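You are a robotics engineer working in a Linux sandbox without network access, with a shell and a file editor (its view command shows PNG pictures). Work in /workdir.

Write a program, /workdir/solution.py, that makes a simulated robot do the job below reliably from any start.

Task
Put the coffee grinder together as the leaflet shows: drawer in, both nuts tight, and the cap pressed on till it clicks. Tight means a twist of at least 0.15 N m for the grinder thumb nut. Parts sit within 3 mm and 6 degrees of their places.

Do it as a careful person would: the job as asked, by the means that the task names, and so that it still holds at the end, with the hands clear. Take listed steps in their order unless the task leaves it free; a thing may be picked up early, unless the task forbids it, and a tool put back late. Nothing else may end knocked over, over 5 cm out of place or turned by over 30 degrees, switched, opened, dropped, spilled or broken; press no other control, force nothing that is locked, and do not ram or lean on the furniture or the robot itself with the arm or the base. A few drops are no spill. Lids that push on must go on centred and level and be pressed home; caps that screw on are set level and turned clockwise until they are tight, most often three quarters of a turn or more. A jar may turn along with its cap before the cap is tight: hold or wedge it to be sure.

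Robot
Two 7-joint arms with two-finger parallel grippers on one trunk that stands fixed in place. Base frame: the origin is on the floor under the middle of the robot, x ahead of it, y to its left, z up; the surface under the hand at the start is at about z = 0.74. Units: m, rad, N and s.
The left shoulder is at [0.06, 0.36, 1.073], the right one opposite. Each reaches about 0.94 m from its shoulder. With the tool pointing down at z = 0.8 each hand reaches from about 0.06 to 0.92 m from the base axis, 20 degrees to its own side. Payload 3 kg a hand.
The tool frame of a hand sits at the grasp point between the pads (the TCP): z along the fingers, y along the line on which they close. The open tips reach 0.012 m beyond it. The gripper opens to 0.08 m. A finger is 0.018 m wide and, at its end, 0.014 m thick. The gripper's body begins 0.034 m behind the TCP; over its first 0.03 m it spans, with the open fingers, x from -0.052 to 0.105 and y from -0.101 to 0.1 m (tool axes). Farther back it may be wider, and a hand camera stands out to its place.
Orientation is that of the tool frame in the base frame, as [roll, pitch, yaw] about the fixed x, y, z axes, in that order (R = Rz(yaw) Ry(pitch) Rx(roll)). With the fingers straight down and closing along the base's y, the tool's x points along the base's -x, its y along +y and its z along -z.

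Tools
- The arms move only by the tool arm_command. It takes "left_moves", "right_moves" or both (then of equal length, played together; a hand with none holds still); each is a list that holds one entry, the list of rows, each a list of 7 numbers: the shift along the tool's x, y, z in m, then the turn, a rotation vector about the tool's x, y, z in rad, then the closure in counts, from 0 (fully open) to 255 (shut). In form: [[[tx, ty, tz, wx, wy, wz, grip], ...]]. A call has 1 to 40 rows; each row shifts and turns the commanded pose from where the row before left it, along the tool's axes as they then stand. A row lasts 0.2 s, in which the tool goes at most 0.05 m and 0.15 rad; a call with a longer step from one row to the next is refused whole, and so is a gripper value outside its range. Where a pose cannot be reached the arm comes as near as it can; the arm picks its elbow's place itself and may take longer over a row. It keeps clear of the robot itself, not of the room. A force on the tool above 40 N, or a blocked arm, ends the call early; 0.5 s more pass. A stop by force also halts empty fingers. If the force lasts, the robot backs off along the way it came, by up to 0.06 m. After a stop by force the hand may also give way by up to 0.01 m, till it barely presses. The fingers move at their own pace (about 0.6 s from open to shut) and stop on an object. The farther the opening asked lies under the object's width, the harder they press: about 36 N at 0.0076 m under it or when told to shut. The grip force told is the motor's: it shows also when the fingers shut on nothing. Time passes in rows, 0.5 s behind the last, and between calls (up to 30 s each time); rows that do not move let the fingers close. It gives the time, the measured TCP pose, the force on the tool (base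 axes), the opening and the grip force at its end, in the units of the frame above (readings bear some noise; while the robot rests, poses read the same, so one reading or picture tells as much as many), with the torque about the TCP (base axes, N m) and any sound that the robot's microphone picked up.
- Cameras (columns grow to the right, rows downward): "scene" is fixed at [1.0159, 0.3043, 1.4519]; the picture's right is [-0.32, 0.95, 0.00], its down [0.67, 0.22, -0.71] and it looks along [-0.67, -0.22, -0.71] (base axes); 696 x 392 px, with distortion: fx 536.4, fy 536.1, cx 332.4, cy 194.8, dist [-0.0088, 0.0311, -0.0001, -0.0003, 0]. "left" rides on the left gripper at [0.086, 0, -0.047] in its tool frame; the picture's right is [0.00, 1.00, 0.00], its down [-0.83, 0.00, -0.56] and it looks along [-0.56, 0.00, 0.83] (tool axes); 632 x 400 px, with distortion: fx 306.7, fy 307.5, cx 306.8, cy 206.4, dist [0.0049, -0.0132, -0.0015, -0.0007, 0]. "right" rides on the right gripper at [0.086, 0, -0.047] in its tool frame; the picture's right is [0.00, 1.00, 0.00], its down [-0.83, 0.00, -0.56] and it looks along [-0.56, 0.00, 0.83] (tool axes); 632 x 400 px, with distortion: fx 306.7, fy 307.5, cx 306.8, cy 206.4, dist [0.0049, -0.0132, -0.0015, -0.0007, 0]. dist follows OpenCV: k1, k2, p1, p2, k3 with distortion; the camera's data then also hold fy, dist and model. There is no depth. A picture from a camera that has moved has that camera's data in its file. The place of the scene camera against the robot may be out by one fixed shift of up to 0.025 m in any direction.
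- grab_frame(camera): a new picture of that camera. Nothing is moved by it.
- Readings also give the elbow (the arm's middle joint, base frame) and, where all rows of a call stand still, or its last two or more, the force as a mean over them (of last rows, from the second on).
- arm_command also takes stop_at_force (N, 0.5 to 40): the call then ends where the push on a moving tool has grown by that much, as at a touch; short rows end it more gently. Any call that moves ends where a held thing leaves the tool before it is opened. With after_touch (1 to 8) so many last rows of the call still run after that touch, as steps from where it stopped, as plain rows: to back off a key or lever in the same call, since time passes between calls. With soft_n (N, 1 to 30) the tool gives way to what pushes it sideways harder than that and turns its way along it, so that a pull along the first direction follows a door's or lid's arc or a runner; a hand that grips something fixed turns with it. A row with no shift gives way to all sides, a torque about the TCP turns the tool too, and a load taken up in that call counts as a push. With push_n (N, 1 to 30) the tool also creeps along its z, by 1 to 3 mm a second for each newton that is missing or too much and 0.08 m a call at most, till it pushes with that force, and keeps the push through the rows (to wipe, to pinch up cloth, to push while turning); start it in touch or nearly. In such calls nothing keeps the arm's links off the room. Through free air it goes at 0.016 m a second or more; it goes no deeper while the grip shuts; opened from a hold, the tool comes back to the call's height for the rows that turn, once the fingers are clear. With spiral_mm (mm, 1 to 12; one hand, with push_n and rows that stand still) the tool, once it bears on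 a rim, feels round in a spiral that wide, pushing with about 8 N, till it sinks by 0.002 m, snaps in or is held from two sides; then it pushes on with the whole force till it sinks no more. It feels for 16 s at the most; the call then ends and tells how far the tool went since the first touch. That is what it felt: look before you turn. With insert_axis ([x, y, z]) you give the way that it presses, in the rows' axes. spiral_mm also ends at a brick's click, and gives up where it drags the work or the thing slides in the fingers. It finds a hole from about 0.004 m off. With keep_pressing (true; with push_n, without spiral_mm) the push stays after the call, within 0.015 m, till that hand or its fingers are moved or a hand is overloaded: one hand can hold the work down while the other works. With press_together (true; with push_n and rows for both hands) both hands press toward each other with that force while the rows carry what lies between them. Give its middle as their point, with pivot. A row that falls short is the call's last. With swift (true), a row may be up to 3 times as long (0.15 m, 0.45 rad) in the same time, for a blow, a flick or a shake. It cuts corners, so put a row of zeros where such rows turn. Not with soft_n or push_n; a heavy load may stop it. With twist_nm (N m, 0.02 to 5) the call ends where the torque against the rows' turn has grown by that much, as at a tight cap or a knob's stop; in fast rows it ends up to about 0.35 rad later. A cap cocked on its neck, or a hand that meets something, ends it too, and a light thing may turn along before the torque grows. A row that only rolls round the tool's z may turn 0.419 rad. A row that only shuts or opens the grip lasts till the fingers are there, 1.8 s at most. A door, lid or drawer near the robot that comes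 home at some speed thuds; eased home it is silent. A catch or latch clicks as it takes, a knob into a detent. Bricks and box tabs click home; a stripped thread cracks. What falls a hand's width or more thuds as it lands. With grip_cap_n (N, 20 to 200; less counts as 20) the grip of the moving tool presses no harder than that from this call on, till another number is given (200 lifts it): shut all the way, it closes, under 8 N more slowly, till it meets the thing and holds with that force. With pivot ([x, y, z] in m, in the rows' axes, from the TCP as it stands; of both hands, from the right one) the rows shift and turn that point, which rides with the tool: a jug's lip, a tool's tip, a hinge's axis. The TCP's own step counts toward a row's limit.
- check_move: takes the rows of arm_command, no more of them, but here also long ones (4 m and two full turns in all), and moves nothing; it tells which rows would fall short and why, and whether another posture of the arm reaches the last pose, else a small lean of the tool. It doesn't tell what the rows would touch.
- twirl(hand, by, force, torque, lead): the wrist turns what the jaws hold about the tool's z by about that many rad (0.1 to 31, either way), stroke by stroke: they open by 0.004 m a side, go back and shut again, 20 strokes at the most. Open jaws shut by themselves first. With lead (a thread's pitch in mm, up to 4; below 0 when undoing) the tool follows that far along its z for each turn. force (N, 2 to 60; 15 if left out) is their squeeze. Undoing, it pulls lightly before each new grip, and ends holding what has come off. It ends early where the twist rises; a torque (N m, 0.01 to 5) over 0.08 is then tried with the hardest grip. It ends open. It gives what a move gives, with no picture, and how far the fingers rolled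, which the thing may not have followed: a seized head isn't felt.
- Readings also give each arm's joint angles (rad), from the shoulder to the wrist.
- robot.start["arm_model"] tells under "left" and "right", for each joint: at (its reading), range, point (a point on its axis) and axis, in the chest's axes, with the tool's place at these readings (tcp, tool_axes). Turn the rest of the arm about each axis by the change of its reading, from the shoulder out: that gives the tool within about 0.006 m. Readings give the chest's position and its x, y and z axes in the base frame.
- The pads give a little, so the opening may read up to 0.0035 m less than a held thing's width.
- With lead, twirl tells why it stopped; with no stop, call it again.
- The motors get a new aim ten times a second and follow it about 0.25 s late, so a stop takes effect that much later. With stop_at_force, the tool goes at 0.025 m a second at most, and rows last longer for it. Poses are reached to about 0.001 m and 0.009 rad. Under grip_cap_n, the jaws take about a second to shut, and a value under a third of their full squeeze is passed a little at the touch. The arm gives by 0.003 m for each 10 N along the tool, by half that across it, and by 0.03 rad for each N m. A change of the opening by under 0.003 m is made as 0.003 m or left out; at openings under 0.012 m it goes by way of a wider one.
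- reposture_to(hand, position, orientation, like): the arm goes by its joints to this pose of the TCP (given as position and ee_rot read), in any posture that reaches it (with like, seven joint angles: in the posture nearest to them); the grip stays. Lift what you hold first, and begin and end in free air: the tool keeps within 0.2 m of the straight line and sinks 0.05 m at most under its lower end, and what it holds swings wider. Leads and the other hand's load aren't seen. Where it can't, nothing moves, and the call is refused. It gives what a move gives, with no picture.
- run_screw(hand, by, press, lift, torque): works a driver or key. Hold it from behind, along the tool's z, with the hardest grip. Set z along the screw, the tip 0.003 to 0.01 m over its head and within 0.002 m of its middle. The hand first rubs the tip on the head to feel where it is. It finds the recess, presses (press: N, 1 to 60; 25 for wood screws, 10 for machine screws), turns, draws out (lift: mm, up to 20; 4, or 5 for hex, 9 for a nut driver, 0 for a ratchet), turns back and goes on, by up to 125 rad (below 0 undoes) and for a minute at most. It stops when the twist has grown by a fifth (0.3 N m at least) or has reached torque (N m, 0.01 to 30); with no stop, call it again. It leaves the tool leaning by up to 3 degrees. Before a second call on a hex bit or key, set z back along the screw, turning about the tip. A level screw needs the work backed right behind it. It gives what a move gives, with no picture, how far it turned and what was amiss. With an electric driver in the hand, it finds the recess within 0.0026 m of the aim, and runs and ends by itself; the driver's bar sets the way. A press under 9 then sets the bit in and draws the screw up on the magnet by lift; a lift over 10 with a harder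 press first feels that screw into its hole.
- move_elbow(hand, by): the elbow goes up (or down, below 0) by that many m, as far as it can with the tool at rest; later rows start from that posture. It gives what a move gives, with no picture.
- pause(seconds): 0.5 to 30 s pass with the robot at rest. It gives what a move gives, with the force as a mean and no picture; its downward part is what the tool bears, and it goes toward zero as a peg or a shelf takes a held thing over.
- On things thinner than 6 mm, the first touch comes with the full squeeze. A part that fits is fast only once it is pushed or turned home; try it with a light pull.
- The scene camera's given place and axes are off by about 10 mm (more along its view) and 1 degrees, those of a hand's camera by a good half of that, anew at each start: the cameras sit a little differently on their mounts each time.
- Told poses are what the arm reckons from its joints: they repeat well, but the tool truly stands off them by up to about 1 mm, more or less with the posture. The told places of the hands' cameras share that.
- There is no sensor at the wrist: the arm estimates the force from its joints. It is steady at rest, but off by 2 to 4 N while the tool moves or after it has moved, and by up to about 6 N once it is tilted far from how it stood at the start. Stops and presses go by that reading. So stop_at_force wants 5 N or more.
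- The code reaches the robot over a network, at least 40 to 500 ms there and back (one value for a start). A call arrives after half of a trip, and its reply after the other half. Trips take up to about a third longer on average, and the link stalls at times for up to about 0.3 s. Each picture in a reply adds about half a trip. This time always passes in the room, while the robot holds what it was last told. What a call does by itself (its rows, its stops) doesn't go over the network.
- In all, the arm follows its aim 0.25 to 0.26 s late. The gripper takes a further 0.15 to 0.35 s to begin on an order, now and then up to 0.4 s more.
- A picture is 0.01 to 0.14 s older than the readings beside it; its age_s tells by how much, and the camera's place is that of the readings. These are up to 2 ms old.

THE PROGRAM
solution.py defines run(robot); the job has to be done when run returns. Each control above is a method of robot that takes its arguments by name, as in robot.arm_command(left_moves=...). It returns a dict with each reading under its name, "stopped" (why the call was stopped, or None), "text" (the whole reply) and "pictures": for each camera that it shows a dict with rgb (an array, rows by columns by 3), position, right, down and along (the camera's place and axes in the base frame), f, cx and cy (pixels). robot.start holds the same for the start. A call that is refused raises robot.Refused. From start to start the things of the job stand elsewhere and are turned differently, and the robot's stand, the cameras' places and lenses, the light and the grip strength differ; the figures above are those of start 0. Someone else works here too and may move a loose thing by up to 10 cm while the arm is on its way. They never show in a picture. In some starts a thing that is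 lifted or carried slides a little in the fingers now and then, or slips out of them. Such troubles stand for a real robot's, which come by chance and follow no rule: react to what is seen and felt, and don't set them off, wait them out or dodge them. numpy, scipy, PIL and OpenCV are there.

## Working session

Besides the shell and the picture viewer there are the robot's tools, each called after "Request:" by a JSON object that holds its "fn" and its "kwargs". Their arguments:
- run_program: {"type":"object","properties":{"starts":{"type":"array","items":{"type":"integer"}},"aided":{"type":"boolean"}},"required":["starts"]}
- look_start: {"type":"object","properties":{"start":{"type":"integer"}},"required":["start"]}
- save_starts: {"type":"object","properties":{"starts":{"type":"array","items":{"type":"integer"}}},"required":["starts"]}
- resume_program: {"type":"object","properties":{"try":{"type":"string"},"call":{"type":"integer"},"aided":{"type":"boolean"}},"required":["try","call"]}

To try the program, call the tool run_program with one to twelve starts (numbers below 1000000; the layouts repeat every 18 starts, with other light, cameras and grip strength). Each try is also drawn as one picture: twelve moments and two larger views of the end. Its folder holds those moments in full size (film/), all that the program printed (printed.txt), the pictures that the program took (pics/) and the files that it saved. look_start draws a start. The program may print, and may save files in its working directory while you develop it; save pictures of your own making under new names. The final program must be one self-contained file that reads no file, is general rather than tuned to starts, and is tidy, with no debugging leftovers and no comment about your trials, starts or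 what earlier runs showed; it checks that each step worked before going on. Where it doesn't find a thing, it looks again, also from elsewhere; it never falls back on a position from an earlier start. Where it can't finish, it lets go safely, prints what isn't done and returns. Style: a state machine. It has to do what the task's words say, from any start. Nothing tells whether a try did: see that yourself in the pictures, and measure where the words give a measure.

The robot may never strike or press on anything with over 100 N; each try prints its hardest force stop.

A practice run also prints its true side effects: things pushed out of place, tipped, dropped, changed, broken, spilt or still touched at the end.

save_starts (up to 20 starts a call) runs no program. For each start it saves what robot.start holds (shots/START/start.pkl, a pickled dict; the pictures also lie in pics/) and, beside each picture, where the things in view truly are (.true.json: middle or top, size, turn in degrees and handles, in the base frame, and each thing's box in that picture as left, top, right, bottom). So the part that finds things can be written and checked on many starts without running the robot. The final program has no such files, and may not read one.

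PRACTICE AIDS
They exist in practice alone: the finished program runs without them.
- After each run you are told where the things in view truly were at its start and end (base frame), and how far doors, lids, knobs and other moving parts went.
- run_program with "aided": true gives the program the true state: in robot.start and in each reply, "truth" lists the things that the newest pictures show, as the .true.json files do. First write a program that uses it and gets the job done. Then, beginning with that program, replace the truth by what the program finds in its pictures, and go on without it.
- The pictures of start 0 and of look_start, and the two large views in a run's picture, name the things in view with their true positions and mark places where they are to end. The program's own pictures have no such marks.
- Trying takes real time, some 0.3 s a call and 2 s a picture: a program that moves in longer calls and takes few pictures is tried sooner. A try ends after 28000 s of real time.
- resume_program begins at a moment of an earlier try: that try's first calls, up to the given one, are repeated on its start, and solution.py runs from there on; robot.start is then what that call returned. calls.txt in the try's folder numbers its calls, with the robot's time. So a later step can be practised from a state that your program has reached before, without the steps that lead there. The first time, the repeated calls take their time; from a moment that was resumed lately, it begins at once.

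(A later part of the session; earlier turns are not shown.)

```bash
cd /workdir && ls && wc -l src/*.py && cat src/g_job.py
```

```text
ba.py
build.py
delta0.npy
dev.py
dv.py
explore_lib.py
lay.py
lg
m_case.py
m_parts.py
meas.py
mont.py
pfit.py
pics
runs
shots
solution.py
src
src_bak1
start0
t_a.py
t_b.py
t_ba.py
t_br.py
t_col.py
t_det.py
t_dr.py
t_f.py
t_flip.py
t_n.py
t_plan.py
t_scene.py
tab.py
v
x_exp.py
x_log.py
x_track.py
  347 src/a_shapes.py
  161 src/b_views.py
  274 src/c_sight.py
  161 src/d_arm.py
  200 src/e_scene.py
  271 src/f_plan.py
  556 src/g_job.py
 1970 total


# ---------------------------------------------------------------------------------------------
# The job
# ---------------------------------------------------------------------------------------------

# Survey pictures: the camera's x and y (m), the tool's heading and tilt (degrees).
SURVEY = {
    'right': ((0.30, -0.24, 0, 20), (0.45, 0.05, -50, 15), (0.55, -0.05, 90, 15),
              (0.76, -0.12, 150, 10)),
    'left': ((0.42, 0.2, -90, 15), (0.42, -0.12, -90, 20), (0.66, 0.14, -90, 15),
             (0.70, 0.0, -150, 10), (0.62, 0.0, 0, 10), (0.36, -0.15, 10, 15), (0.33, 0.08, 0, 20)),
}
SURVEY_HEIGHT = TABLE + 0.31
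CAMERA = np.array([0.086, 0, -0.047])
IN_HAND = leeway((0.6, 0.4, 0.15), (0.1, 0.5, 0.1))
ON_SEAT = leeway((0.4, 0.4, 2), (1, 1.5, 3))
IN_SLOT = leeway((0.4, 3, 0.3), (0.2, 0.2, 0.5))
AS_GUIDE = leeway((1, 1, 0.15), (0.6, 0.6, 2))
TOUCH = 6               # N
CAP_PRESS = 34          # N
NUT_TWIST = 0.27        # N m
PITCH = 1.0             # mm
THREAD_START = 125.7    # mm: height of a nut's foot when it first meets the thread
PATIENCE = 6            # mishaps borne in one step


class Job:
    """The state machine. Each state is a method that returns the next state, or None at the end."""

    def __init__(self, robot):
        self.arms = [Arm(robot, 'left'), Arm(robot, 'right')]
        self.arm = None         # the arm at work; the other one is parked
        self.scene = None
        self.plan = None
        self.origin = None      # where the held part was taken from
        self.goal = None        # where it is to stand on the table, if it is not bound for its seat
        self.hold = None        # its pose in the tool frame
        self.retries = 0        # how often it was offered to its seat in vain
        self.case_placed = False
        self.on_seat = False    # this step's part was let go at its seat
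        self.fast = False       # and, if a nut or the cap, has come tight or clicked
        self.mishaps = []       # of this step

    def run(self, state=None):
        state = state or self.survey
        while state is not None:
            note('state', state.__name__, self)
            try:
                state = state()
            except Trouble as trouble:
                print(f'{self.step.name}: {trouble}')
                self.mishaps.append(trouble)
                state = self.recover if len(self.mishaps) <= PATIENCE else self.give_up

    @property
    def done(self):
        return self.scene.fitted if self.scene else []

    @property
    def step(self):
        return STEPS[min(len(self.done), len(STEPS) - 1)]

    @property
    def kind(self):
        return kind_of(self.plan.name)

    @property
    def part(self):
        return self.scene.things[self.plan.name]

    # -- moving -------------------------------------------------------------------------------

    def unhindered(self, stopped):
        if stopped:
            raise Trouble(f'the move was stopped: {stopped}')

    def go(self, poses):
        """A move that nothing should get in the way of."""
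        self.unhindered(self.arm.follow(poses))

    def use(self, arm):
        """Parks the other arm and makes this one the arm at work."""
        if arm is not self.arm:
            if self.arm is not None:
                self.park()
            self.arm = arm

    def park(self):
        self.travel(tool_pose((0.35, self.arm.side * 0.62, 1.2), self.arm.side * 0.6))

    def travel(self, goal):
        """Takes the tool up, over everything on the way, and down to the goal."""
        arm = self.arm
        start = arm.aim
        way = np.array([start, *arm.swing(start, goal)])
        height = SURVEY_HEIGHT
        if self.scene is not None:
            points, held = np.vstack([HAND_CLOUD, finger_cloud(FULL_GAP), finger_cloud(0.03)]), []
            if self.hold is not None:
                points = np.vstack([points, place(self.hold, self.part.shape.cloud)])
                held = [self.plan.name]
            points = carried(way, points)
            lacking = self.scene.relief(*held).under(points, 12 * MM) + 0.02 - points[..., 2]
            height = (way[:, 2, 3] + lacking.max(1)).max()
        ends = [raised(pose, max(height - pose[2, 3], 0)) for pose in (start, goal)]
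        step = 0.015 if self.hold is not None and self.kind == 'case' else 0.045
        stages = [start, *[ends[0]] * 2, *arm.swing(*ends), ends[1], goal]
        self.go([p for a, b in zip(stages, stages[1:]) for p in straight(a, b, step, 3.2 * step)])
        if norm(arm.tool[:3, 3] - goal[:3, 3]) > 0.01:
            raise Trouble('the arm did not get to where it was sent')

    def feel(self, goal, step=4 * MM, force=TOUCH):
        """Moves to the goal till it touches something; returns how far short of it it ends."""
        arm = self.arm
        way = unit(goal[:3, 3] - arm.aim[:3, 3])
        offset = arm.aim[:3, 3] - arm.tool[:3, 3]
        stopped = arm.follow(straight(arm.aim, goal, step), stop_at_force=force)
        short = (goal[:3, 3] - offset - arm.tool[:3, 3]) @ way
        note('feel', short, stopped, arm)
        return short

    def rise(self, height):
        return self.feel(raised(self.arm.aim, height), 5 * MM, 8)

    def height(self):
        """How high the held part's foot is above the case's (mm)."""
        return ((self.arm.tool @ self.hold)[2, 3] - self.scene.case.position[2]) / MM

    def grope(self):
        """Feels for the hole in a spiral, and pushes the held part down into it."""
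        arm = self.arm
        down = [float(value) for value in -arm.aim[2, :3]]
        arm.follow([arm.aim] * 2, push_n=7, spiral_mm=3, insert_axis=down)
        arm.aim = arm.tool
        note('grope', self.height())

    def holds_part(self):
        return -4.5 * MM < self.arm.gap - GRIPS[self.kind].width * MM < 2 * MM

    def check_hold(self):
        if not self.holds_part():
            raise Trouble(f'the {self.kind} is not in the fingers')

    def let_go(self, room=8):
        self.arm.set_gap(opening(self.kind, room))
        self.part.pose = self.arm.tool @ self.hold
        self.hold = None

    # -- looking ------------------------------------------------------------------------------

    def look_round(self, arm):
        self.use(arm)
        arm.ask_gap(FULL_GAP)
        aside = place(level((0, 0, 0), 2.4 * len(self.mishaps)), np.array([0.025, 0, 0]))
        views = []
        for x, y, heading, tilt in SURVEY[arm.name]:
            spot = (x, y, SURVEY_HEIGHT) + aside * bool(self.mishaps)
            pose = tool_pose(spot, *np.radians([heading, tilt]))
            self.travel(shifted(pose, -pose[:3, :3] @ CAMERA * [1, 1, 0]))
            views.append(arm.look())
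        return views

    def look_at(self, point, height):
        """Pictures of a point from this high above the table, from two sides."""
        headings = np.radians(np.arange(0, 360, 20))
        ahead = (TABLE + height - point[2]) * 0.25 - CAMERA[0]
        poses = np.array([level((*point[:2], TABLE + height), heading)
                          @ tool_pose((-ahead, 0, 0), 0, 0.25) for heading in headings])
        relief = self.scene.relief(*([] if self.hold is None else [self.plan.name]))
        costs = arm_costs(self.arm, poses, relief) + hand_costs(poses, (FULL_GAP,), relief, relief)
        views = []
        while len(views) < 2 and np.isfinite(costs.min()):
            self.travel(poses[costs.argmin()])
            views.append(self.arm.look())
            if self.hold is not None:
                views[-1].foreground.append(Body(self.part.shape, views[-1].tool @ self.hold))
            costs[abs(wrap(headings - headings[costs.argmin()])) < 1.5] = np.inf
        if not views:
            raise Trouble('there is no place to look from')
        return views

    def sight(self):
        """Takes a picture, and measures in it how the held part sits in the fingers."""
        self.check_hold()
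        view, part, scenery = self.arm.look(), self.part, self.scene.bodies()
        part.pose = view.tool @ self.hold
        pads = view.tool @ pose_of((0, 0, PAD_MIDDLE * MM))
        refine([part], [view], scenery, IN_HAND, (1.5, 1, 0.7), pads)
        hold = inverse(view.tool) @ part.pose
        note('held', self.plan.name, part, [view], merit(part, [view], scenery), inverse(self.hold) @ hold)
        self.hold = hold
        return view

    def take_aim(self, guide='case'):
        """Measures the held part, the case and the guide in one picture."""
        scene, views = self.scene, [self.sight()]
        if not scene.track('case', views):
            raise Trouble('the case is not where it was')
        if guide != 'case':
            score, pose = scene.fit(guide, views, scene.things[guide].pose, AS_GUIDE, (2, 1.2, 0.7))
            if score > 0.5:
                scene.move(guide, pose)

    def seat(self, guide='case'):
        """Where the part of this step belongs, lined up with the top of its guide."""
        case = self.scene.case
        seat = level(place(case.pose, self.step.pose[:3, 3]), yaw_of(case.pose))
        if guide != 'case':
            body = self.scene.things[guide]
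            seat[:2, 3] = place(body.pose, body.shape.solids[0].corners[:, 1].max() * UP)[:2]
        return seat

    def tool_for(self, pose):
        """The tool pose that brings the held part to this pose."""
        return pose @ self.plan.put_turn @ inverse(self.hold)

    def find_on_seat(self, views):
        """Fits this step's part at its seat or short of it; False if the views don't show it."""
        scene, step = self.scene, self.step
        self.part.pose = scene.case.pose @ step.resting
        if not scene.track('case', views):
            raise Trouble('the case is not where it was')
        way, doubt = (UP, ON_SEAT) if step.mouths else (np.array([0, -1, 0]), IN_SLOT)
        fits = []
        for short in (0, 3, 6, 9, 12, 16):
            pose = scene.case.pose @ shifted(step.resting, short * MM * way)
            score, pose = scene.fit(step.name, views, pose, doubt, (2.5, 1.5, 0.8))
            fits.append((score - 0.005 * short, pose))
        score, self.part.pose = max(fits, key=lambda fit: fit[0])
        return score > 0.36

    # -- states -------------------------------------------------------------------------------

    def survey(self):
        """Looks over the whole table with both hands' cameras."""
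        if self.arm is None:
            for self.arm in self.arms[::-1]:
                self.go([raised(self.arm.aim, max(SURVEY_HEIGHT + 0.03 - self.arm.aim[2, 3], 0))])
        arms = self.arms[::-1] if self.scene is None else self.by_readiness()
        views = [view for arm in arms for view in self.look_round(arm)]
        if self.scene is None:
            self.scene = Scene(views)
        else:
            self.scene.take_stock(views)
        return self.choose

    def by_readiness(self):
        return sorted(self.arms, key=lambda arm: arm is not self.arm)

    def choose(self):
        """Plans the next move: the case to where there is room, or this step's part."""
        scene, step, arms = self.scene, self.step, self.by_readiness()
        self.plan, self.goal, self.retries, self.on_seat, self.fast = None, None, 0, False, False
        for name in ('case', step.name):
            if name not in scene.things:
                raise Trouble(f'the {kind_of(name)} was not found')
        if not self.case_placed:
            self.plan, self.goal = plan_case(scene, arms) or (None, None)
            self.case_placed = self.plan is None
        self.plan = self.plan or plan_step(step, scene.things, scene.ground, arms)
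        if self.plan is None:
            self.plan, self.goal = plan_aside(step, scene, arms) or (None, None)
        if self.plan is None:
            self.case_placed = bool(self.done)
            raise Trouble('no way was found to take the part to its seat')
        return self.pick

    def pick(self):
        """Lines the open fingers up on the part by sight, grips it and lifts it."""
        plan, scene, arm = self.plan, self.scene, self.plan.arm
        self.use(arm)
        before = self.part.pose

        def standing():
            part = self.part
            yaw = yaw_of(part.pose if part.shape.period else before)
            return level(part.position, yaw) @ plan.pick_turn

        arm.ask_gap(opening(self.kind, 14))
        self.travel(raised(standing() @ plan.grasp, HOVER))
        views = [arm.look()]
        if not scene.find_near(plan.name, views, 0.03):
            raise Trouble(f'the {self.kind} is not where it was')
        if norm(self.part.position - before[:3, 3]) > 6 * MM:
            raise Trouble(f'the {self.kind} has moved')
        grasp = standing() @ plan.grasp
        clear = self.part.cloud[:, 2].max() + 0.02 - grasp[2, 3]
        self.go([raised(grasp, np.clip(clear, 0.02, HOVER - 0.01))])
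        if self.feel(grasp, 5 * MM) > 2 * MM:
            raise Trouble(f'the fingers met something on the way to the {self.kind}')
        views.append(arm.look())
        if not scene.track(plan.name, views):
            raise Trouble(f'the {self.kind} is not between the fingers')
        miss = (inverse(arm.aim) @ standing() @ plan.grasp)[:3, 3]
        note('miss', miss)
        if norm(miss) > 1.5 * MM:
            self.feel(standing() @ plan.grasp)
            arm.look()
        self.origin = standing()
        self.hold = inverse(arm.aim) @ self.origin
        self.hold[1, 3] = inverse(plan.grasp)[1, 3]
        arm.set_gap(0)
        self.check_hold()
        self.go(straight(arm.aim, raised(arm.aim, 0.02), 0.007))
        return self.delivery()

    def delivery(self):
        if self.goal is not None:
            return self.set_down
        return self.slide_in if self.kind == 'drawer' else self.insert

    def set_down(self):
        """Stands the held thing on the table."""
        self.travel(self.tool_for(raised(self.goal, 0.03)))
        self.sight()
        if self.feel(self.tool_for(raised(self.goal, 0.004)), 5 * MM) > 8 * MM:
            raise Trouble(f'something is in the way of the {self.kind}')
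        self.feel(self.tool_for(raised(self.goal, -0.001)), 2 * MM)
        self.let_go()
        self.part.pose = self.goal @ self.plan.put_turn
        self.case_placed |= self.kind == 'case'
        self.go([raised(self.arm.aim, HOVER)])
        if not self.scene.find_near(self.plan.name, [self.arm.look()], 0.03):
            raise Trouble(f'the {self.kind} is not where it was set down')
        return self.survey if self.retries else self.choose

    def slide_in(self):
        """Slides the drawer into the case, as far as the fingers can hold it."""
        def drawer_at(out, lift=DRAWER_LIFT):
            return self.tool_for(self.seat() @ pose_of((0, -out, lift)))

        self.travel(drawer_at(-0.07, 0.15))      # from lower down, the drawer hides the case
        self.take_aim()
        self.travel(drawer_at(DRAWER_OUT, 0.03))
        if self.feel(drawer_at(DRAWER_OUT), 5 * MM) > 2 * MM:
            raise Trouble('the drawer met something before the case')
        self.sight()
        self.feel(drawer_at(DRAWER_OUT - 3 * MM))
        if self.feel(drawer_at(drawer_stop(self.plan.grasp))) > 3 * MM:
            self.feel(drawer_at(DRAWER_OUT))
            raise Trouble('the drawer does not go into the case')
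        self.let_go()
        self.on_seat = True
        self.go([raised(self.arm.aim, HOVER)])
        return self.push_drawer

    def push_drawer(self):
        """Pushes the drawer home by its knob, with shut fingers."""
        arm, seat, relief = self.arm, self.seat(), self.scene.relief('drawer')
        out = place(inverse(seat), self.part.position)[1] - 0.01
        pushes = np.array([tool_pose((0, -0.036, 0.022), heading, tilt) for heading, tilt
                           in np.radians([(90, 0), (270, 0), (270, 15), (270, 30), (90, -15)])])
        costs = sum(hand_costs(tools, (0,), relief, relief) + arm_costs(arm, tools, relief)
                    for tools in (seat @ pose_of((0, y, 0)) @ pushes for y in (out, 0)))
        note('push', costs)

        def fingers_at(y, height=0.0):
            return seat @ pose_of((0, y, height)) @ pushes[costs.argmin()]

        arm.ask_gap(0)
        self.travel(fingers_at(out, HOVER))
        if self.feel(fingers_at(out), 5 * MM) > 5 * MM:
            raise Trouble('the fingers met something before the drawer')
        self.feel(fingers_at(-0.004))
        self.feel(fingers_at(0.002), 1 * MM, 5)
        self.go([fingers_at(-0.015), fingers_at(-0.015, HOVER)])
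        arm.set_gap(FULL_GAP)
        return self.check

    def insert(self):
        """Lowers the held part over or into each of its guides, and on to its seat."""
        step, scene = self.step, self.scene

        def part_at(height):
            return self.tool_for(raised(self.seat(guide), (height - step.seat[2]) * MM))

        mouth, guide = step.mouths[0]
        tallest = max(scene.things[name].cloud[:, 2].max() for name in ['case', *self.done])
        self.travel(part_at(max(mouth + 30, (tallest - TABLE) / MM + 12)))
        self.take_aim(guide)
        end = step.seat[2] + self.plan.drop / MM
        for mouth, guide in step.mouths:
            if self.height() < mouth - 3:
                continue
            if self.feel(part_at(mouth + 5), 5 * MM) > 2 * MM:
                raise Trouble(f'the {self.kind} met something above its seat')
            self.take_aim('case' if guide == 'spindle' else guide)
            self.feel(part_at(mouth + 1.5), 2 * MM)
            self.feel(part_at(max(mouth - 6, end)), 1.5 * MM)
            note('entered', self.height())
            if self.height() > mouth - 2.5:
                self.grope()
            if self.height() > mouth - 2.5 and self.kind != 'cap':
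                raise Trouble(f'the {self.kind} does not go on to its guide')
        if self.kind == 'cap':
            self.press_down()
        elif self.kind != 'nut':
            self.feel(raised(self.arm.aim, (end - self.height()) * MM))
            if self.height() > end + 2:
                raise Trouble(f'the {self.kind} sticks above its seat')
        self.check_hold()
        self.let_go(6.5)
        self.on_seat = True
        if self.kind == 'nut':
            return self.tighten
        self.rise(0.03)
        return self.check

    def press_down(self):
        """Presses straight down on the cap, listening for its click, and eases off again."""
        arm = self.arm
        self.feel(raised(arm.aim, -0.024), 1.5 * MM, CAP_PRESS)
        self.fast |= 'click' in arm.reading['text']
        note('pressed', self.fast, {k: v for k, v in arm.reading.items() if not k.startswith(('left', 'right', 'chest', 'text', 'truth'))})
        self.go([arm.tool])

    def press_cap(self):
        """Presses the cap home with shut fingers."""
        arm, relief = self.arm, self.scene.relief()
        top = place(self.part.pose, 16 * MM * UP) + 12 * MM * UP
        tools = np.array([tool_pose(top, heading) for heading in np.radians(np.arange(0, 360, 15))])
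        tool = tools[(arm_costs(arm, tools, relief) + hand_costs(
            raised(tools, 2 * MM), (0,), relief, relief)).argmin()]
        arm.ask_gap(0)
        self.travel(raised(tool, 0.02))
        self.feel(raised(tool, -4 * MM), 2 * MM)
        self.press_down()
        self.rise(0.03)
        arm.set_gap(opening('cap', 14))
        return self.check

    def strokes(self, point):
        """Where a clockwise stroke of the wrist over this point begins, and how far it can go."""
        arm = self.arm
        bearing = arm.polar(tool_pose(point))[0]
        rolls = spread(*arm.limits[6] + [0.4, -0.4], 0.2)[::-arm.side]
        tools = np.array([tool_pose(point, bearing + arm.side * roll) for roll in rolls])
        relief = self.scene.relief('case', self.plan.name, *self.done)
        free = np.isfinite(arm_costs(arm, tools, relief) + hand_costs(tools, (0.04,), relief, relief))
        bounds = np.flatnonzero(np.diff(np.r_[0, free, 0])).reshape(-1, 2)
        if not len(bounds) or np.diff(bounds).max() < 3:
            raise Trouble('there is no room to turn the nut')
        first, last = bounds[np.diff(bounds).argmax()] - [0, 1]
        return tools[first], abs(rolls[last] - rolls[first])

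    def tighten(self):
        """Runs the nut down its stud in long, lightly gripped strokes, then twists it tight."""
        arm, seat = self.arm, self.seat()
        left = np.clip((self.part.position[2] - seat[2, 3]) / MM, 0, THREAD_START - self.step.seat[2])
        start, stroke = self.strokes(seat[:3, 3] + (left + 16) * MM * UP)
        note('strokes', left, stroke)
        arm.ask_gap(opening('nut', 6.5))
        if norm(arm.tool[:3, 3] - start[:3, 3]) > 5 * MM:
            self.travel(raised(start, 0.03))
            if self.feel(start) > 2 * MM:
                raise Trouble('the fingers met something on the way to the nut')
        self.unhindered(arm.roll(arm.side * (arm.polar(arm.aim)[2] - arm.polar(start)[2])))
        self.go([start])
        advance = stroke / (2 * np.pi) * PITCH
        count = int(np.ceil(left / advance))
        for number in range(1, count + 1):
            arm.ask_gap(opening('nut', -1.5))
            self.unhindered(arm.roll(stroke, advance * MM))
            self.check_hold()
            note('stroke', arm.tool[:3, 3] * 1e3, arm.read('wrist_force'), arm.read('joint angles'), arm.read('grip_force'))
            arm.ask_gap(opening('nut', 6.5))
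            self.unhindered(arm.roll(-stroke if number < count else -stroke / 2))
        stops = 0
        for _ in range(5):
            stopped = arm.call('twirl', hand=arm.name, by=10, lead=PITCH, torque=NUT_TWIST)
            arm.aim = arm.tool
            stops += 'torque' in (stopped or '')
            if stops == 2:
                break
        self.fast = stops == 2
        arm.ask_gap(opening('nut', 14))
        self.rise(0.03)
        return self.check

    def check(self):
        """Makes sure by sight that this step's part sits where it belongs."""
        scene, step = self.scene, self.step
        if not self.find_on_seat([self.arm.look()]):
            if not self.find_on_seat(self.look_at(self.part.middle, 0.24)):
                self.on_seat = False
                raise Trouble(f'the {self.kind} is not at its seat')
        off = inverse(scene.case.pose @ step.resting) @ self.part.pose
        note('check', step.name, self.fast, off)
        turn = turn_of(off)[:3 if self.part.shape.period else 2]
        seated = norm(off[:3, 3]) < 2.8 * MM and norm(turn) < np.radians(4)
        if not seated or self.kind in ('nut', 'cap') and not self.fast:
            return self.amend
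        self.part.pose = scene.case.pose @ step.resting
        scene.fitted.append(step.name)
        self.mishaps, self.on_seat = [], False
        return self.choose if len(self.done) < len(STEPS) else self.finish

    def amend(self):
        """Goes at a part again that is at its seat but not home."""
        print(f'{self.step.name}: not home yet')
        self.mishaps.append('not home')
        if len(self.mishaps) > PATIENCE:
            return self.give_up
        ways = {'drawer': self.push_drawer, 'nut': self.tighten, 'cap': self.press_cap}
        return ways.get(self.kind, self.choose)

    def get_clear(self):
        """Lifts the hand straight up, with the part if it is still held and comes along."""
        if self.hold is not None and not self.holds_part():
            self.let_go(14)
        if self.rise(0.05) > 0.02 and self.hold is not None:
            self.let_go()
            self.on_seat = self.goal is None
            self.rise(0.05)

    def recover(self):
        """Gets clear after a mishap and looks again before going on."""
        self.get_clear()
        if self.hold is None and not self.on_seat:
            return self.survey
        if self.goal is not None:
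            self.goal, self.plan.put_turn, self.retries = self.origin, np.eye(4), 1
            return self.set_down
        before = self.scene.case.pose
        found = self.scene.find_near('case', self.look_at(self.scene.case.middle, 0.33), 0.11)
        if self.hold is None:
            self.on_seat = found
            return self.check if found else self.survey
        self.retries += 1
        if not found or self.retries > 2 or norm(self.scene.case.position - before[:3, 3]) > 0.01:
            self.goal, self.plan.put_turn = self.origin, np.eye(4)
            self.case_placed = bool(self.done)
        return self.delivery()

    def give_up(self):
        """Puts back what is held, takes the hands clear and tells what is left undone."""
        print('Not done:', ', '.join(step.name for step in STEPS[len(self.done):]))
        with contextlib.suppress(Trouble):
            self.get_clear()
            if self.hold is not None:
                self.goal, self.plan.put_turn = self.origin, np.eye(4)
                self.set_down()
        if self.hold is not None:
            with contextlib.suppress(Trouble):
                self.feel(raised(self.arm.aim, TABLE - self.arm.aim[2, 3]), 5 * MM)
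                self.let_go()
        return self.finish

    def finish(self):
        with contextlib.suppress(Trouble):
            self.park()


def run(robot):
    Job(robot).run()
```

```bash
cd /workdir && cat src/a_shapes.py src/d_arm.py
```

```text
"""Puts the coffee grinder together, step by step as its leaflet shows.

The hand cameras calibrate themselves on a survey of the table. Each part is found by matching
a solid model of it to the pictures, carried with a grasp that is clear and in reach at both
ends, lined up by sight, set in by touch and then checked. A state machine runs the steps.
"""
import contextlib
import functools
import itertools
from dataclasses import dataclass, field

import cv2
import numpy as np
from scipy.optimize import least_squares
from scipy.spatial import cKDTree
from scipy.spatial.transform import Rotation

MM = 0.001
UP = np.array([0.0, 0.0, 1.0])


class Trouble(Exception):
    """A step did not go as planned; the state machine decides how to go on."""


# ---------------------------------------------------------------------------------------------
# Poses and solids
# ---------------------------------------------------------------------------------------------

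def pose_of(position=(0, 0, 0), turn=(0, 0, 0)):
    """The 4 x 4 pose with this position and rotation vector."""
    pose = np.eye(4)
    pose[:3, :3] = Rotation.from_rotvec(turn).as_matrix()
    pose[:3, 3] = position
    return pose


def level(position, yaw=0.0):
    return pose_of(position, (0, 0, yaw))


def inverse(pose):
    return np.linalg.inv(pose)


def place(pose, points):
    return points @ pose[:3, :3].T + pose[:3, 3]


def shifted(pose, shift):
    return pose_of(shift) @ pose


def raised(pose, height):
    return shifted(pose, height * UP)


def turn_of(pose):
    return Rotation.from_matrix(pose[:3, :3]).as_rotvec()


def yaw_of(pose):
    return np.arctan2(pose[1, 0], pose[0, 0])


def wrap(angle):
    return (angle + np.pi) % (2 * np.pi) - np.pi


def norm(vectors):
    return np.linalg.norm(vectors, axis=-1)


def unit(vectors):
    return vectors / np.maximum(norm(vectors), 1e-12)[..., None]


def spread(low, high, step):
    """Evenly spaced values from low to high, both included."""
    return np.linspace(low, high, max(2, int(np.ceil(abs(high - low) / step)) + 1))


def grid(*axes):
    return np.stack(np.meshgrid(*axes, indexing='ij'), -1)


class Box:
    """A cuboid, given by its ranges along x, y and z in mm."""

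    def __init__(self, paint, x, y, z):
        self.paint = paint
        self.low, self.high = np.sort([x, y, z]).T * MM
        points, tangents = [], []
        for axis, i, j in itertools.product(range(3), (0, 1), (0, 1)):
            count = int(np.clip((self.high - self.low)[axis] / (5 * MM), 2, 20))
            share = np.zeros((count, 3))
            share[:, axis] = (np.arange(count) + 1) / (count + 1)
            share[:, (axis + 1) % 3], share[:, (axis + 2) % 3] = i, j
            points.append(self.low + share * (self.high - self.low))
            tangents.append(np.tile(np.eye(3)[axis], (count, 1)))
        self._edges = np.vstack(points), np.vstack(tangents)

    def moved(self, shift):
        return Box(self.paint, *((np.array([self.low, self.high]) + shift) / MM).T)

    def edges(self, eye):
        return self._edges

    def surface(self, step):
        points = grid(*[spread(a, b, step) for a, b in zip(self.low, self.high)]).reshape(-1, 3)
        return points[(np.isclose(points, self.low) | np.isclose(points, self.high)).any(1)]

    def hit(self, origins, directions, skip):
        """How far each ray runs to the first face beyond skip; inf where it meets none."""
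        directions = np.where(np.abs(directions) < 1e-9, 1e-9, directions)
        a, b = (self.low - origins) / directions, (self.high - origins) / directions
        enter, leave = np.minimum(a, b).max(1), np.maximum(a, b).min(1)
        met = (leave > enter + 1e-5) & (leave > skip)
        return np.where(met, np.where(enter > skip, enter, leave), np.inf)


class Lathe:
    """A turned solid, given by its outline as (radius, height) in mm, from the bottom outward."""

    def __init__(self, paint, outline, at=(0, 0, 0), turn=(0, 0, 0)):
        self.paint = paint
        self.pose = pose_of(np.array(at) * MM, turn)
        self.back = inverse(self.pose)
        self.corners = np.array(outline, float) * MM
        self.sides = np.roll(self.corners, -1, 0) - self.corners

    def moved(self, shift):
        at = (self.pose[:3, 3] + shift) / MM
        return Lathe(self.paint, self.corners / MM, at, turn_of(self.pose))

    def edges(self, eye):
        """Points and tangents of the sharp rims and of the outline seen from the eye."""
        x, y, height = place(self.back, eye)
        off, bearing = max(np.hypot(x, y), 1e-9), np.arctan2(y, x)
        points, tangents = [], []
        for (r, z), side, before in zip(self.corners, self.sides, np.roll(self.sides, 1, 0)):
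            if r > 0:
                count = int(np.clip(r / (0.5 * MM), 14, 48))
                angle = np.linspace(0, 2 * np.pi, count, endpoint=False)
                if unit(side) @ unit(before) > 0.8:
                    out = off * np.cos(angle - bearing) - r
                    facing = [s[1] * out - s[0] * (height - z) for s in (side, before)]
                    angle = angle[facing[0] * facing[1] < 0]
                points.append(np.c_[r * np.cos(angle), r * np.sin(angle), z + 0 * angle])
                tangents.append(np.c_[-np.sin(angle), np.cos(angle), 0 * angle])
            if abs(side[1]) > 1.5 * MM and max(r, r + side[0]) > 0:
                slope = side[0] / side[1]
                cosine = (r + slope * (height - z)) / off
                count = int(np.clip(abs(side[1]) / (2.5 * MM), 1, 16))
                radii, heights = ([r, z] + np.outer(np.arange(count) + 0.5, side) / count).T
                for sign in (-1, 1) if abs(cosine) < 1 else ():
                    angle = bearing + sign * np.arccos(cosine)
                    c, s = np.cos(angle), np.sin(angle)
                    points.append(np.c_[radii * c, radii * s, heights])
                    tangents.append(np.tile(unit(np.array([slope * c, slope * s, 1])), (count, 1)))
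        return place(self.pose, np.vstack(points)), np.vstack(tangents) @ self.pose[:3, :3].T

    def surface(self, step):
        rings = []
        for corner, side in zip(self.corners, self.sides):
            for r, z in corner + np.outer(spread(0, 1, step / norm(side))[:-1], side):
                angle = spread(0, 2 * np.pi, min(0.8, step / max(r, 1e-4)))[:-1]
                rings.append(np.c_[r * np.cos(angle), r * np.sin(angle), z + 0 * angle])
        return place(self.pose, np.vstack(rings))

    def hit(self, origins, directions, skip):
        o, d = place(self.back, origins), directions @ self.pose[:3, :3]
        first = np.full(len(o), np.inf)
        with np.errstate(divide='ignore', invalid='ignore'):
            for (r, z), (dr, dz) in zip(self.corners, self.sides):
                if dz == 0:
                    t = (z - o[:, 2]) / d[:, 2]
                    found = [(t, (norm(o[:, :2] + t[:, None] * d[:, :2]) - r) / dr)]
                else:
                    radius, growth = r + dr / dz * (o[:, 2] - z), dr / dz * d[:, 2]
                    a = (d[:, :2] ** 2).sum(1) - growth ** 2
                    b = (o[:, :2] * d[:, :2]).sum(1) - radius * growth
                    root = np.sqrt(b * b - a * ((o[:, :2] ** 2).sum(1) - radius ** 2) - 1e-16)
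                    found = [(t, (o[:, 2] + t * d[:, 2] - z) / dz)
                             for t in ((root - b) / a, (-root - b) / a)]
                for t, share in found:
                    first = np.where((t > skip) & (t < first) & (abs(share - 0.5) <= 0.5), t, first)
        return first


def tube(paint, outer, inner, height):
    return Lathe(paint, [(inner, 0), (outer, 0), (outer, height), (inner, height)])


def hole(radius, height, x=0):
    """The dark mouth of a bore in a level face."""
    return Lathe('dark', [(0, height), (radius, height), (0, height + 0.05)], at=(x, 0, 0))


def both(half):
    return -half, half


class Shape:
    """Solids in the frame of a thing, whose origin is under its bore, at its foot."""

    def __init__(self, solids, period):
        self.solids = solids
        self.period = period    # it looks the same after this turn about z; 0 if it is round
        self.cloud = np.vstack([s.surface(3 * MM) for s in solids])
        self.middle = (self.cloud.min(0) + self.cloud.max(0)) / 2
        self.radius = norm(self.cloud - self.middle).max()

    def edges(self, eye):
        points, tangents = zip(*[s.edges(eye) for s in self.solids])
        return np.vstack(points), np.vstack(tangents)

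    def hit(self, origins, directions, skip=0.4 * MM):
        """For each ray, the distance to the first solid that it meets, and which one that is."""
        hits = np.array([s.hit(origins, directions, skip) for s in self.solids])
        return hits.min(0), hits.argmin(0)


STUD_X, STUD_TOP, PLATE_TOP, SPINDLE_TOP = 50, 131, 72, 164

SHAPES = {
    'case': Shape([
        Box('green', both(62), (-60, 62), (60, PLATE_TOP)), hole(20.5, PLATE_TOP),
        Box('wood', both(64), (-60, 64), (0, 10)), Box('wood', both(56), both(56), (46, 60)),
        Box('wood', (-56, -29), both(56), (10, 46)), Box('wood', (29, 56), both(56), (10, 46)),
        Box('wood', both(29), (30, 55), (10, 46)),
        *[Lathe(None, [(0, 79), (5.5, 79), (5.5, 112), (3, 112), (3, 130), (2, STUD_TOP),
                       (0, STUD_TOP)], at=(x, 0, 0)) for x in both(STUD_X)]], 2 * np.pi),
    'drawer': Shape([
        Box('wood', (-27.5, -23.7), (0, 81.5), (0.5, 33)),
        Box('wood', (23.7, 27.5), (0, 81.5), (0.5, 33)),
        Box('wood', both(23.7), (77.7, 81.5), (0.5, 33)),
        Box('wood', both(23.7), (0, 77.7), (0.5, 4)),
        Box('wood', both(33), (-7.6, 0), (0, 35.6)),
        Lathe('grey', [(0, 8), (3.8, 8), (3.8, 17), (8, 17), (8, 24.5), (0, 27)],
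              at=(0, 0, 18), turn=(np.pi / 2, 0, 0))], 2 * np.pi),
    'ring': Shape([tube('grey', 19.5, 13.5, 24), hole(13.5, 24)], 0),
    'spindle': Shape([Lathe(None, [(0, 0), (12.6, 0), (12.9, 6), (11.8, 11), (5.1, 27.9), (4, 27.9),
                                   (4, 101.3), (2.5, 104), (0, 104)])], 0),
    'block': Shape([Box('wood', both(28), both(28), (0, 20)), hole(13.8, 20)], np.pi / 2),
    'hopper': Shape([Lathe('brass', [(21, 0), (23.6, 0), (23.6, 12), (32.9, 23.5), (37, 36),
                                     (34.8, 36), (30.9, 24), (21, 12)])], 0),
    'bridge': Shape([Box('green', both(62), both(10), (0, 8)), hole(4.6, 8),
                     *[hole(3.6, 8, x) for x in both(STUD_X)]], np.pi),
    'rest': Shape([Box('wood', (x - 4, x + 4), both(20), (0, 12)) for x in both(35)], np.pi),
    'nut': Shape([Lathe('grey', [(3.25, 0), (8, 0), (8, 4), (11.2, 4), (11.2, 14), (3.25, 14)]),
                  hole(3.25, 14)], 0),
    'spacer': Shape([tube('dark', 9, 4.45, 20)], 0),
    'crank': Shape([
        tube('grey', 9.5, 4.25, 16), hole(4.25, 16), Box('grey', (8, 72), both(5.3), (0, 4.5)),
        Lathe('red', [(0, 4.5), (7.8, 4.5), (7.8, 10), (12.8, 21), (13.6, 28), (12.4, 32),
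                      (10.3, 35), (5, 37.5), (0, 38)], at=(70, 0, 0))], 2 * np.pi),
    'cap': Shape([Lathe('red', [(0, 0), (9, 0), (9, 10.6), (7.8, 13.2), (5, 15.2), (0, 16)])], 0),
}


def kind_of(name):
    return name.split()[0]


@dataclass(frozen=True)
class Step:
    """One step of the leaflet, in the case's frame (mm, degrees)."""
    name: str
    seat: tuple
    mouths: tuple = ()      # heights at which the part meets a guide, and the guides
    slump: tuple = (0, 0)   # how far its own weight shifts and tips the part toward +x

    @property
    def pose(self):
        return pose_of(np.array(self.seat) * MM)

    @property
    def resting(self):
        return self.pose @ pose_of((self.slump[0] * MM, 0, 0), (0, np.radians(self.slump[1]), 0))


STEPS = (
    Step('drawer', (0, -56, 10)),
    Step('ring', (0, 0, 60), ((PLATE_TOP, 'case'),)),
    Step('spindle', (0, 0, 60), ((84, 'ring'),)),
    Step('hopper', (0, 0, PLATE_TOP), ((84, 'ring'),)),
    Step('bridge', (0, 0, 112), ((SPINDLE_TOP, 'spindle'), (STUD_TOP, 'case'))),
    Step('nut 1', (-STUD_X, 0, 120), ((STUD_TOP, 'case'),)),
    Step('nut 2', (STUD_X, 0, 120), ((STUD_TOP, 'case'),)),
    Step('spacer', (0, 0, 120), ((SPINDLE_TOP, 'spindle'),)),
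    Step('crank', (0, 0, 140), ((SPINDLE_TOP, 'spindle'),), (2, 4.4)),
    Step('cap', (0, 0, 156), ((SPINDLE_TOP, 'crank'),), (3, 0)),
)


@functools.cache
def assembly(count):
    """The case as one shape with the parts of the first so many steps."""
    solids = [solid.moved(step.pose[:3, 3])
              for step in STEPS[:count] for solid in SHAPES[kind_of(step.name)].solids]
    return Shape(SHAPES['case'].solids + solids, 2 * np.pi)


@dataclass(eq=False)
class Body:
    """A shape at a pose in the base frame."""
    shape: Shape
    pose: np.ndarray

    @property
    def position(self):
        return self.pose[:3, 3]

    @property
    def middle(self):
        return place(self.pose, self.shape.middle)

    @property
    def cloud(self):
        return place(self.pose, self.shape.cloud)

    def hides(self, points, eye):
        """Which of the points this body keeps the eye from seeing."""
        toward = unit(eye - points)
        near = norm(np.cross(self.middle - points, toward)) < self.shape.radius + MM
        hidden = np.zeros(len(points), bool)
        if near.any():
            reach, _ = self.shape.hit(place(inverse(self.pose), points[near]),
                                      toward[near] @ self.pose[:3, :3])
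            hidden[near] = reach < norm(eye - points[near])
        return hidden


def finger_boxes(gap, grown=0.0):
    """The two fingers at this opening, in the tool frame, grown by so many mm."""
    inner = gap / MM / 2
    return [Box(None, both(half + grown), (side * (inner - grown), side * (inner + thick + grown)),
                (back, front + grown))
            for side in (-1, 1)
            for half, thick, back, front in ((9, 14, -5, 12), (10, 20, -13, -5), (11, 27, -34, -13))]


HAND_BOXES = [
    Box(None, both(21), both(101), (-64, -34)), Box(None, both(32), both(104), (-105, -64)),
    Box(None, (-52, -20), both(16), (-82, -46)), Box(None, (75, 110), both(14), (-82, -47)),
    Box(None, (20, 100), both(16), (-110, -70)), Box(None, both(48), both(48), (-250, -105))]


# ---------------------------------------------------------------------------------------------
# The arms
# ---------------------------------------------------------------------------------------------

FULL_GAP = 0.08
FINGERS_DOWN = pose_of(turn=(0, np.pi, 0))


def tool_pose(position, heading=0.0, tilt=0.0):
    """Fingers down, turned about the vertical, then tilted so that the camera's side rises."""
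    return level(position, heading) @ FINGERS_DOWN @ pose_of(turn=(0, tilt, 0))


def heading_of(tool):
    return np.arctan2(-tool[..., 0, 1], tool[..., 1, 1])


def straight(start, goal, step=0.045, turn_step=0.13):
    """Poses along the straight way from start (left out) to goal."""
    turn = turn_of(inverse(start) @ goal)
    shift = goal[:3, 3] - start[:3, 3]
    count = int(np.ceil(max(norm(shift) / step, norm(turn) / turn_step, 1e-6)))
    return [shifted(start, share * shift) @ pose_of(turn=share * turn)
            for share in np.arange(1, count + 1) / count]


class Arm:
    """One arm: its kinematics, the pose last asked of it, its fingers and its camera."""

    def __init__(self, robot, name):
        self.robot, self.name = robot, name
        self.side = 1 if name == 'left' else -1
        self.reading = robot.start
        model = robot.start['arm_model'][name]
        chest = pose_of(robot.start['chest position'])
        chest[:3, :3] = np.transpose(robot.start['chest axes'])
        self.home, self.limits = np.array(model['at']), np.array(model['range'])
        self.pivots = place(chest, np.array(model['point']))
        self.axes = unit(np.array(model['axis']) @ chest[:3, :3].T)
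        self.home_tool = chest @ pose_of(
            model['tcp'], Rotation.from_matrix(np.transpose(model['tool_axes'])).as_rotvec())
        self.shoulder = self.pivots[0]
        self.eye = Eye()
        self.aim = self.tool
        self.closure = 0

    def read(self, quantity):
        return np.array(self.reading[f'{self.name}_{quantity}'], float)

    @property
    def tool(self):
        turn = Rotation.from_euler('xyz', self.read('ee_rot')).as_rotvec()
        return pose_of(self.read('position'), turn)

    @property
    def gap(self):
        return float(self.read('finger_gap'))

    def forward(self, joints):
        """Tool poses, joint pivots and joint axes for rows of joint angles."""
        chain, pivots, axes = np.tile(np.eye(4), (len(joints), 1, 1)), [], []
        for pivot, axis, angles in zip(self.pivots, self.axes, (joints - self.home).T):
            pivots.append(chain[:, :3, :3] @ pivot + chain[:, :3, 3])
            axes.append(chain[:, :3, :3] @ axis)
            link = np.tile(np.eye(4), (len(joints), 1, 1))
            link[:, :3, :3] = Rotation.from_rotvec(np.outer(angles, axis)).as_matrix()
            link[:, :3, 3] = pivot - link[:, :3, :3] @ pivot
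            chain = chain @ link
        return chain @ self.home_tool, np.stack(pivots, 1), np.stack(axes, 1)

    def polar(self, tools):
        """Bearing and distance of the wrist from the shoulder, and the wrist's roll."""
        wrist = tools[..., :2, 3] - 0.2 * tools[..., :2, 2] - self.shoulder[:2]
        bearing = np.arctan2(wrist[..., 1], wrist[..., 0])
        middle = self.limits[6].mean()
        return bearing, norm(wrist), middle + wrap(self.side * (heading_of(tools) - bearing) - middle)

    def solve(self, tools):
        """Elbow-up joint angles for tool poses, their room to the joints' limits, and the pivots."""
        bearing, _, roll = self.polar(tools)
        joints = np.tile([0, 0, 0, 2.0, 0, 1.1, 0], (len(tools), 1))
        joints[:, 0], joints[:, 6] = -self.side * bearing, roll
        for _ in range(22):
            reached, pivots, axes = self.forward(joints)
            turn = Rotation.from_matrix(tools[:, :3, :3] @ reached[:, :3, :3].transpose(0, 2, 1))
            error = np.c_[tools[:, :3, 3] - reached[:, :3, 3], 0.3 * turn.as_rotvec()]
            slopes = np.dstack([np.cross(axes, reached[:, None, :3, 3] - pivots), 0.3 * axes])
            step = error * np.minimum(1, 0.06 / np.maximum(norm(error), 1e-9))[:, None]
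            square = slopes.transpose(0, 2, 1) @ slopes + 2e-4 * np.eye(6)
            joints += (slopes @ np.linalg.solve(square, step[..., None]))[..., 0]
        room = np.minimum(joints - self.limits[:, 0], self.limits[:, 1] - joints).min(1)
        room = np.minimum(room, joints[:, 3] - 0.6)
        return joints, np.where(norm(error) < MM, room, -1), pivots

    def swing(self, start, goal):
        """Poses from start to goal on an arc about the shoulder, rolling the way the wrist can."""
        ends = np.array([start, goal])
        bearing, distance, roll = self.polar(ends)
        headings = bearing + self.side * roll
        leans = [level((0, 0, 0), -heading) @ end for heading, end in zip(headings, ends)]
        lean = turn_of(inverse(leans[0]) @ leans[1])
        length = norm(goal[:3, 3] - start[:3, 3]) + 0.2 * norm(lean) + 0.05 * abs(np.diff(bearing)[0])
        turning = np.hypot(np.diff(headings)[0], norm(lean))
        poses = []
        for share in spread(0, 1, 1 / max(length / 0.04, turning / 0.13, 1))[1:]:
            mix = np.array([1 - share, share])
            pose = level((0, 0, 0), mix @ headings) @ leans[0] @ pose_of(turn=share * lean)
            out = mix @ distance * np.array([np.cos(mix @ bearing), np.sin(mix @ bearing)])
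            pose[:3, 3] = [*(self.shoulder[:2] + out + 0.2 * pose[:2, 2]), mix @ ends[:, 2, 3]]
            poses.append(pose)
        return poses

    def call(self, control, **options):
        """Works one of the robot's controls. Returns why it was stopped, or None."""
        try:
            self.reading = getattr(self.robot, control)(**options)
        except self.robot.Refused as refusal:
            raise Trouble(f'{control} was refused: {refusal}') from None
        return self.reading['stopped']

    def play(self, steps, **options):
        """Moves the tool by these steps, each in its own axes. Returns why it stopped, or None."""
        for first in range(0, len(steps), 40):
            batch = steps[first:first + 40]
            rows = [[*map(float, s[:3, 3]), *map(float, turn_of(s)), self.closure] for s in batch]
            stopped = self.call('arm_command', **{self.name + '_moves': [rows]}, **options)
            if stopped:
                self.aim = self.tool
                return stopped
            self.aim = functools.reduce(np.matmul, batch, self.aim)
        return None

    def follow(self, poses, **options):
        """Takes the tool through these poses. Returns why it was stopped, or None."""
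        stages = [self.aim]
        for pose in poses:
            stages += straight(stages[-1], pose, 0.049, 0.148)
        return self.play([inverse(a) @ b for a, b in zip(stages, stages[1:])], **options)

    def roll(self, angle, advance=0.0):
        """Sets the fingers as asked, then rolls the tool about its z while it advances along it."""
        count = int(abs(angle) / 0.4) + 1
        step = pose_of((0, 0, advance / count), (0, 0, angle / count))
        return self.play([np.eye(4)] + [step] * count)

    def ask_gap(self, gap):
        """Sets the opening that the next move takes the fingers to."""
        self.closure = int(np.clip(round(255 * (1 - gap / FULL_GAP)), 0, 255))

    def set_gap(self, gap, **options):
        self.ask_gap(gap)
        self.follow([self.aim], **options)

    def look(self):
        """Takes a picture; later moves are reckoned from the pose that it tells."""
        picture = self.robot.grab_frame(camera=self.name)['pictures'][self.name]
        view = View(self.eye, picture, self.tool, self.gap)
        self.aim = view.tool
        return view
```

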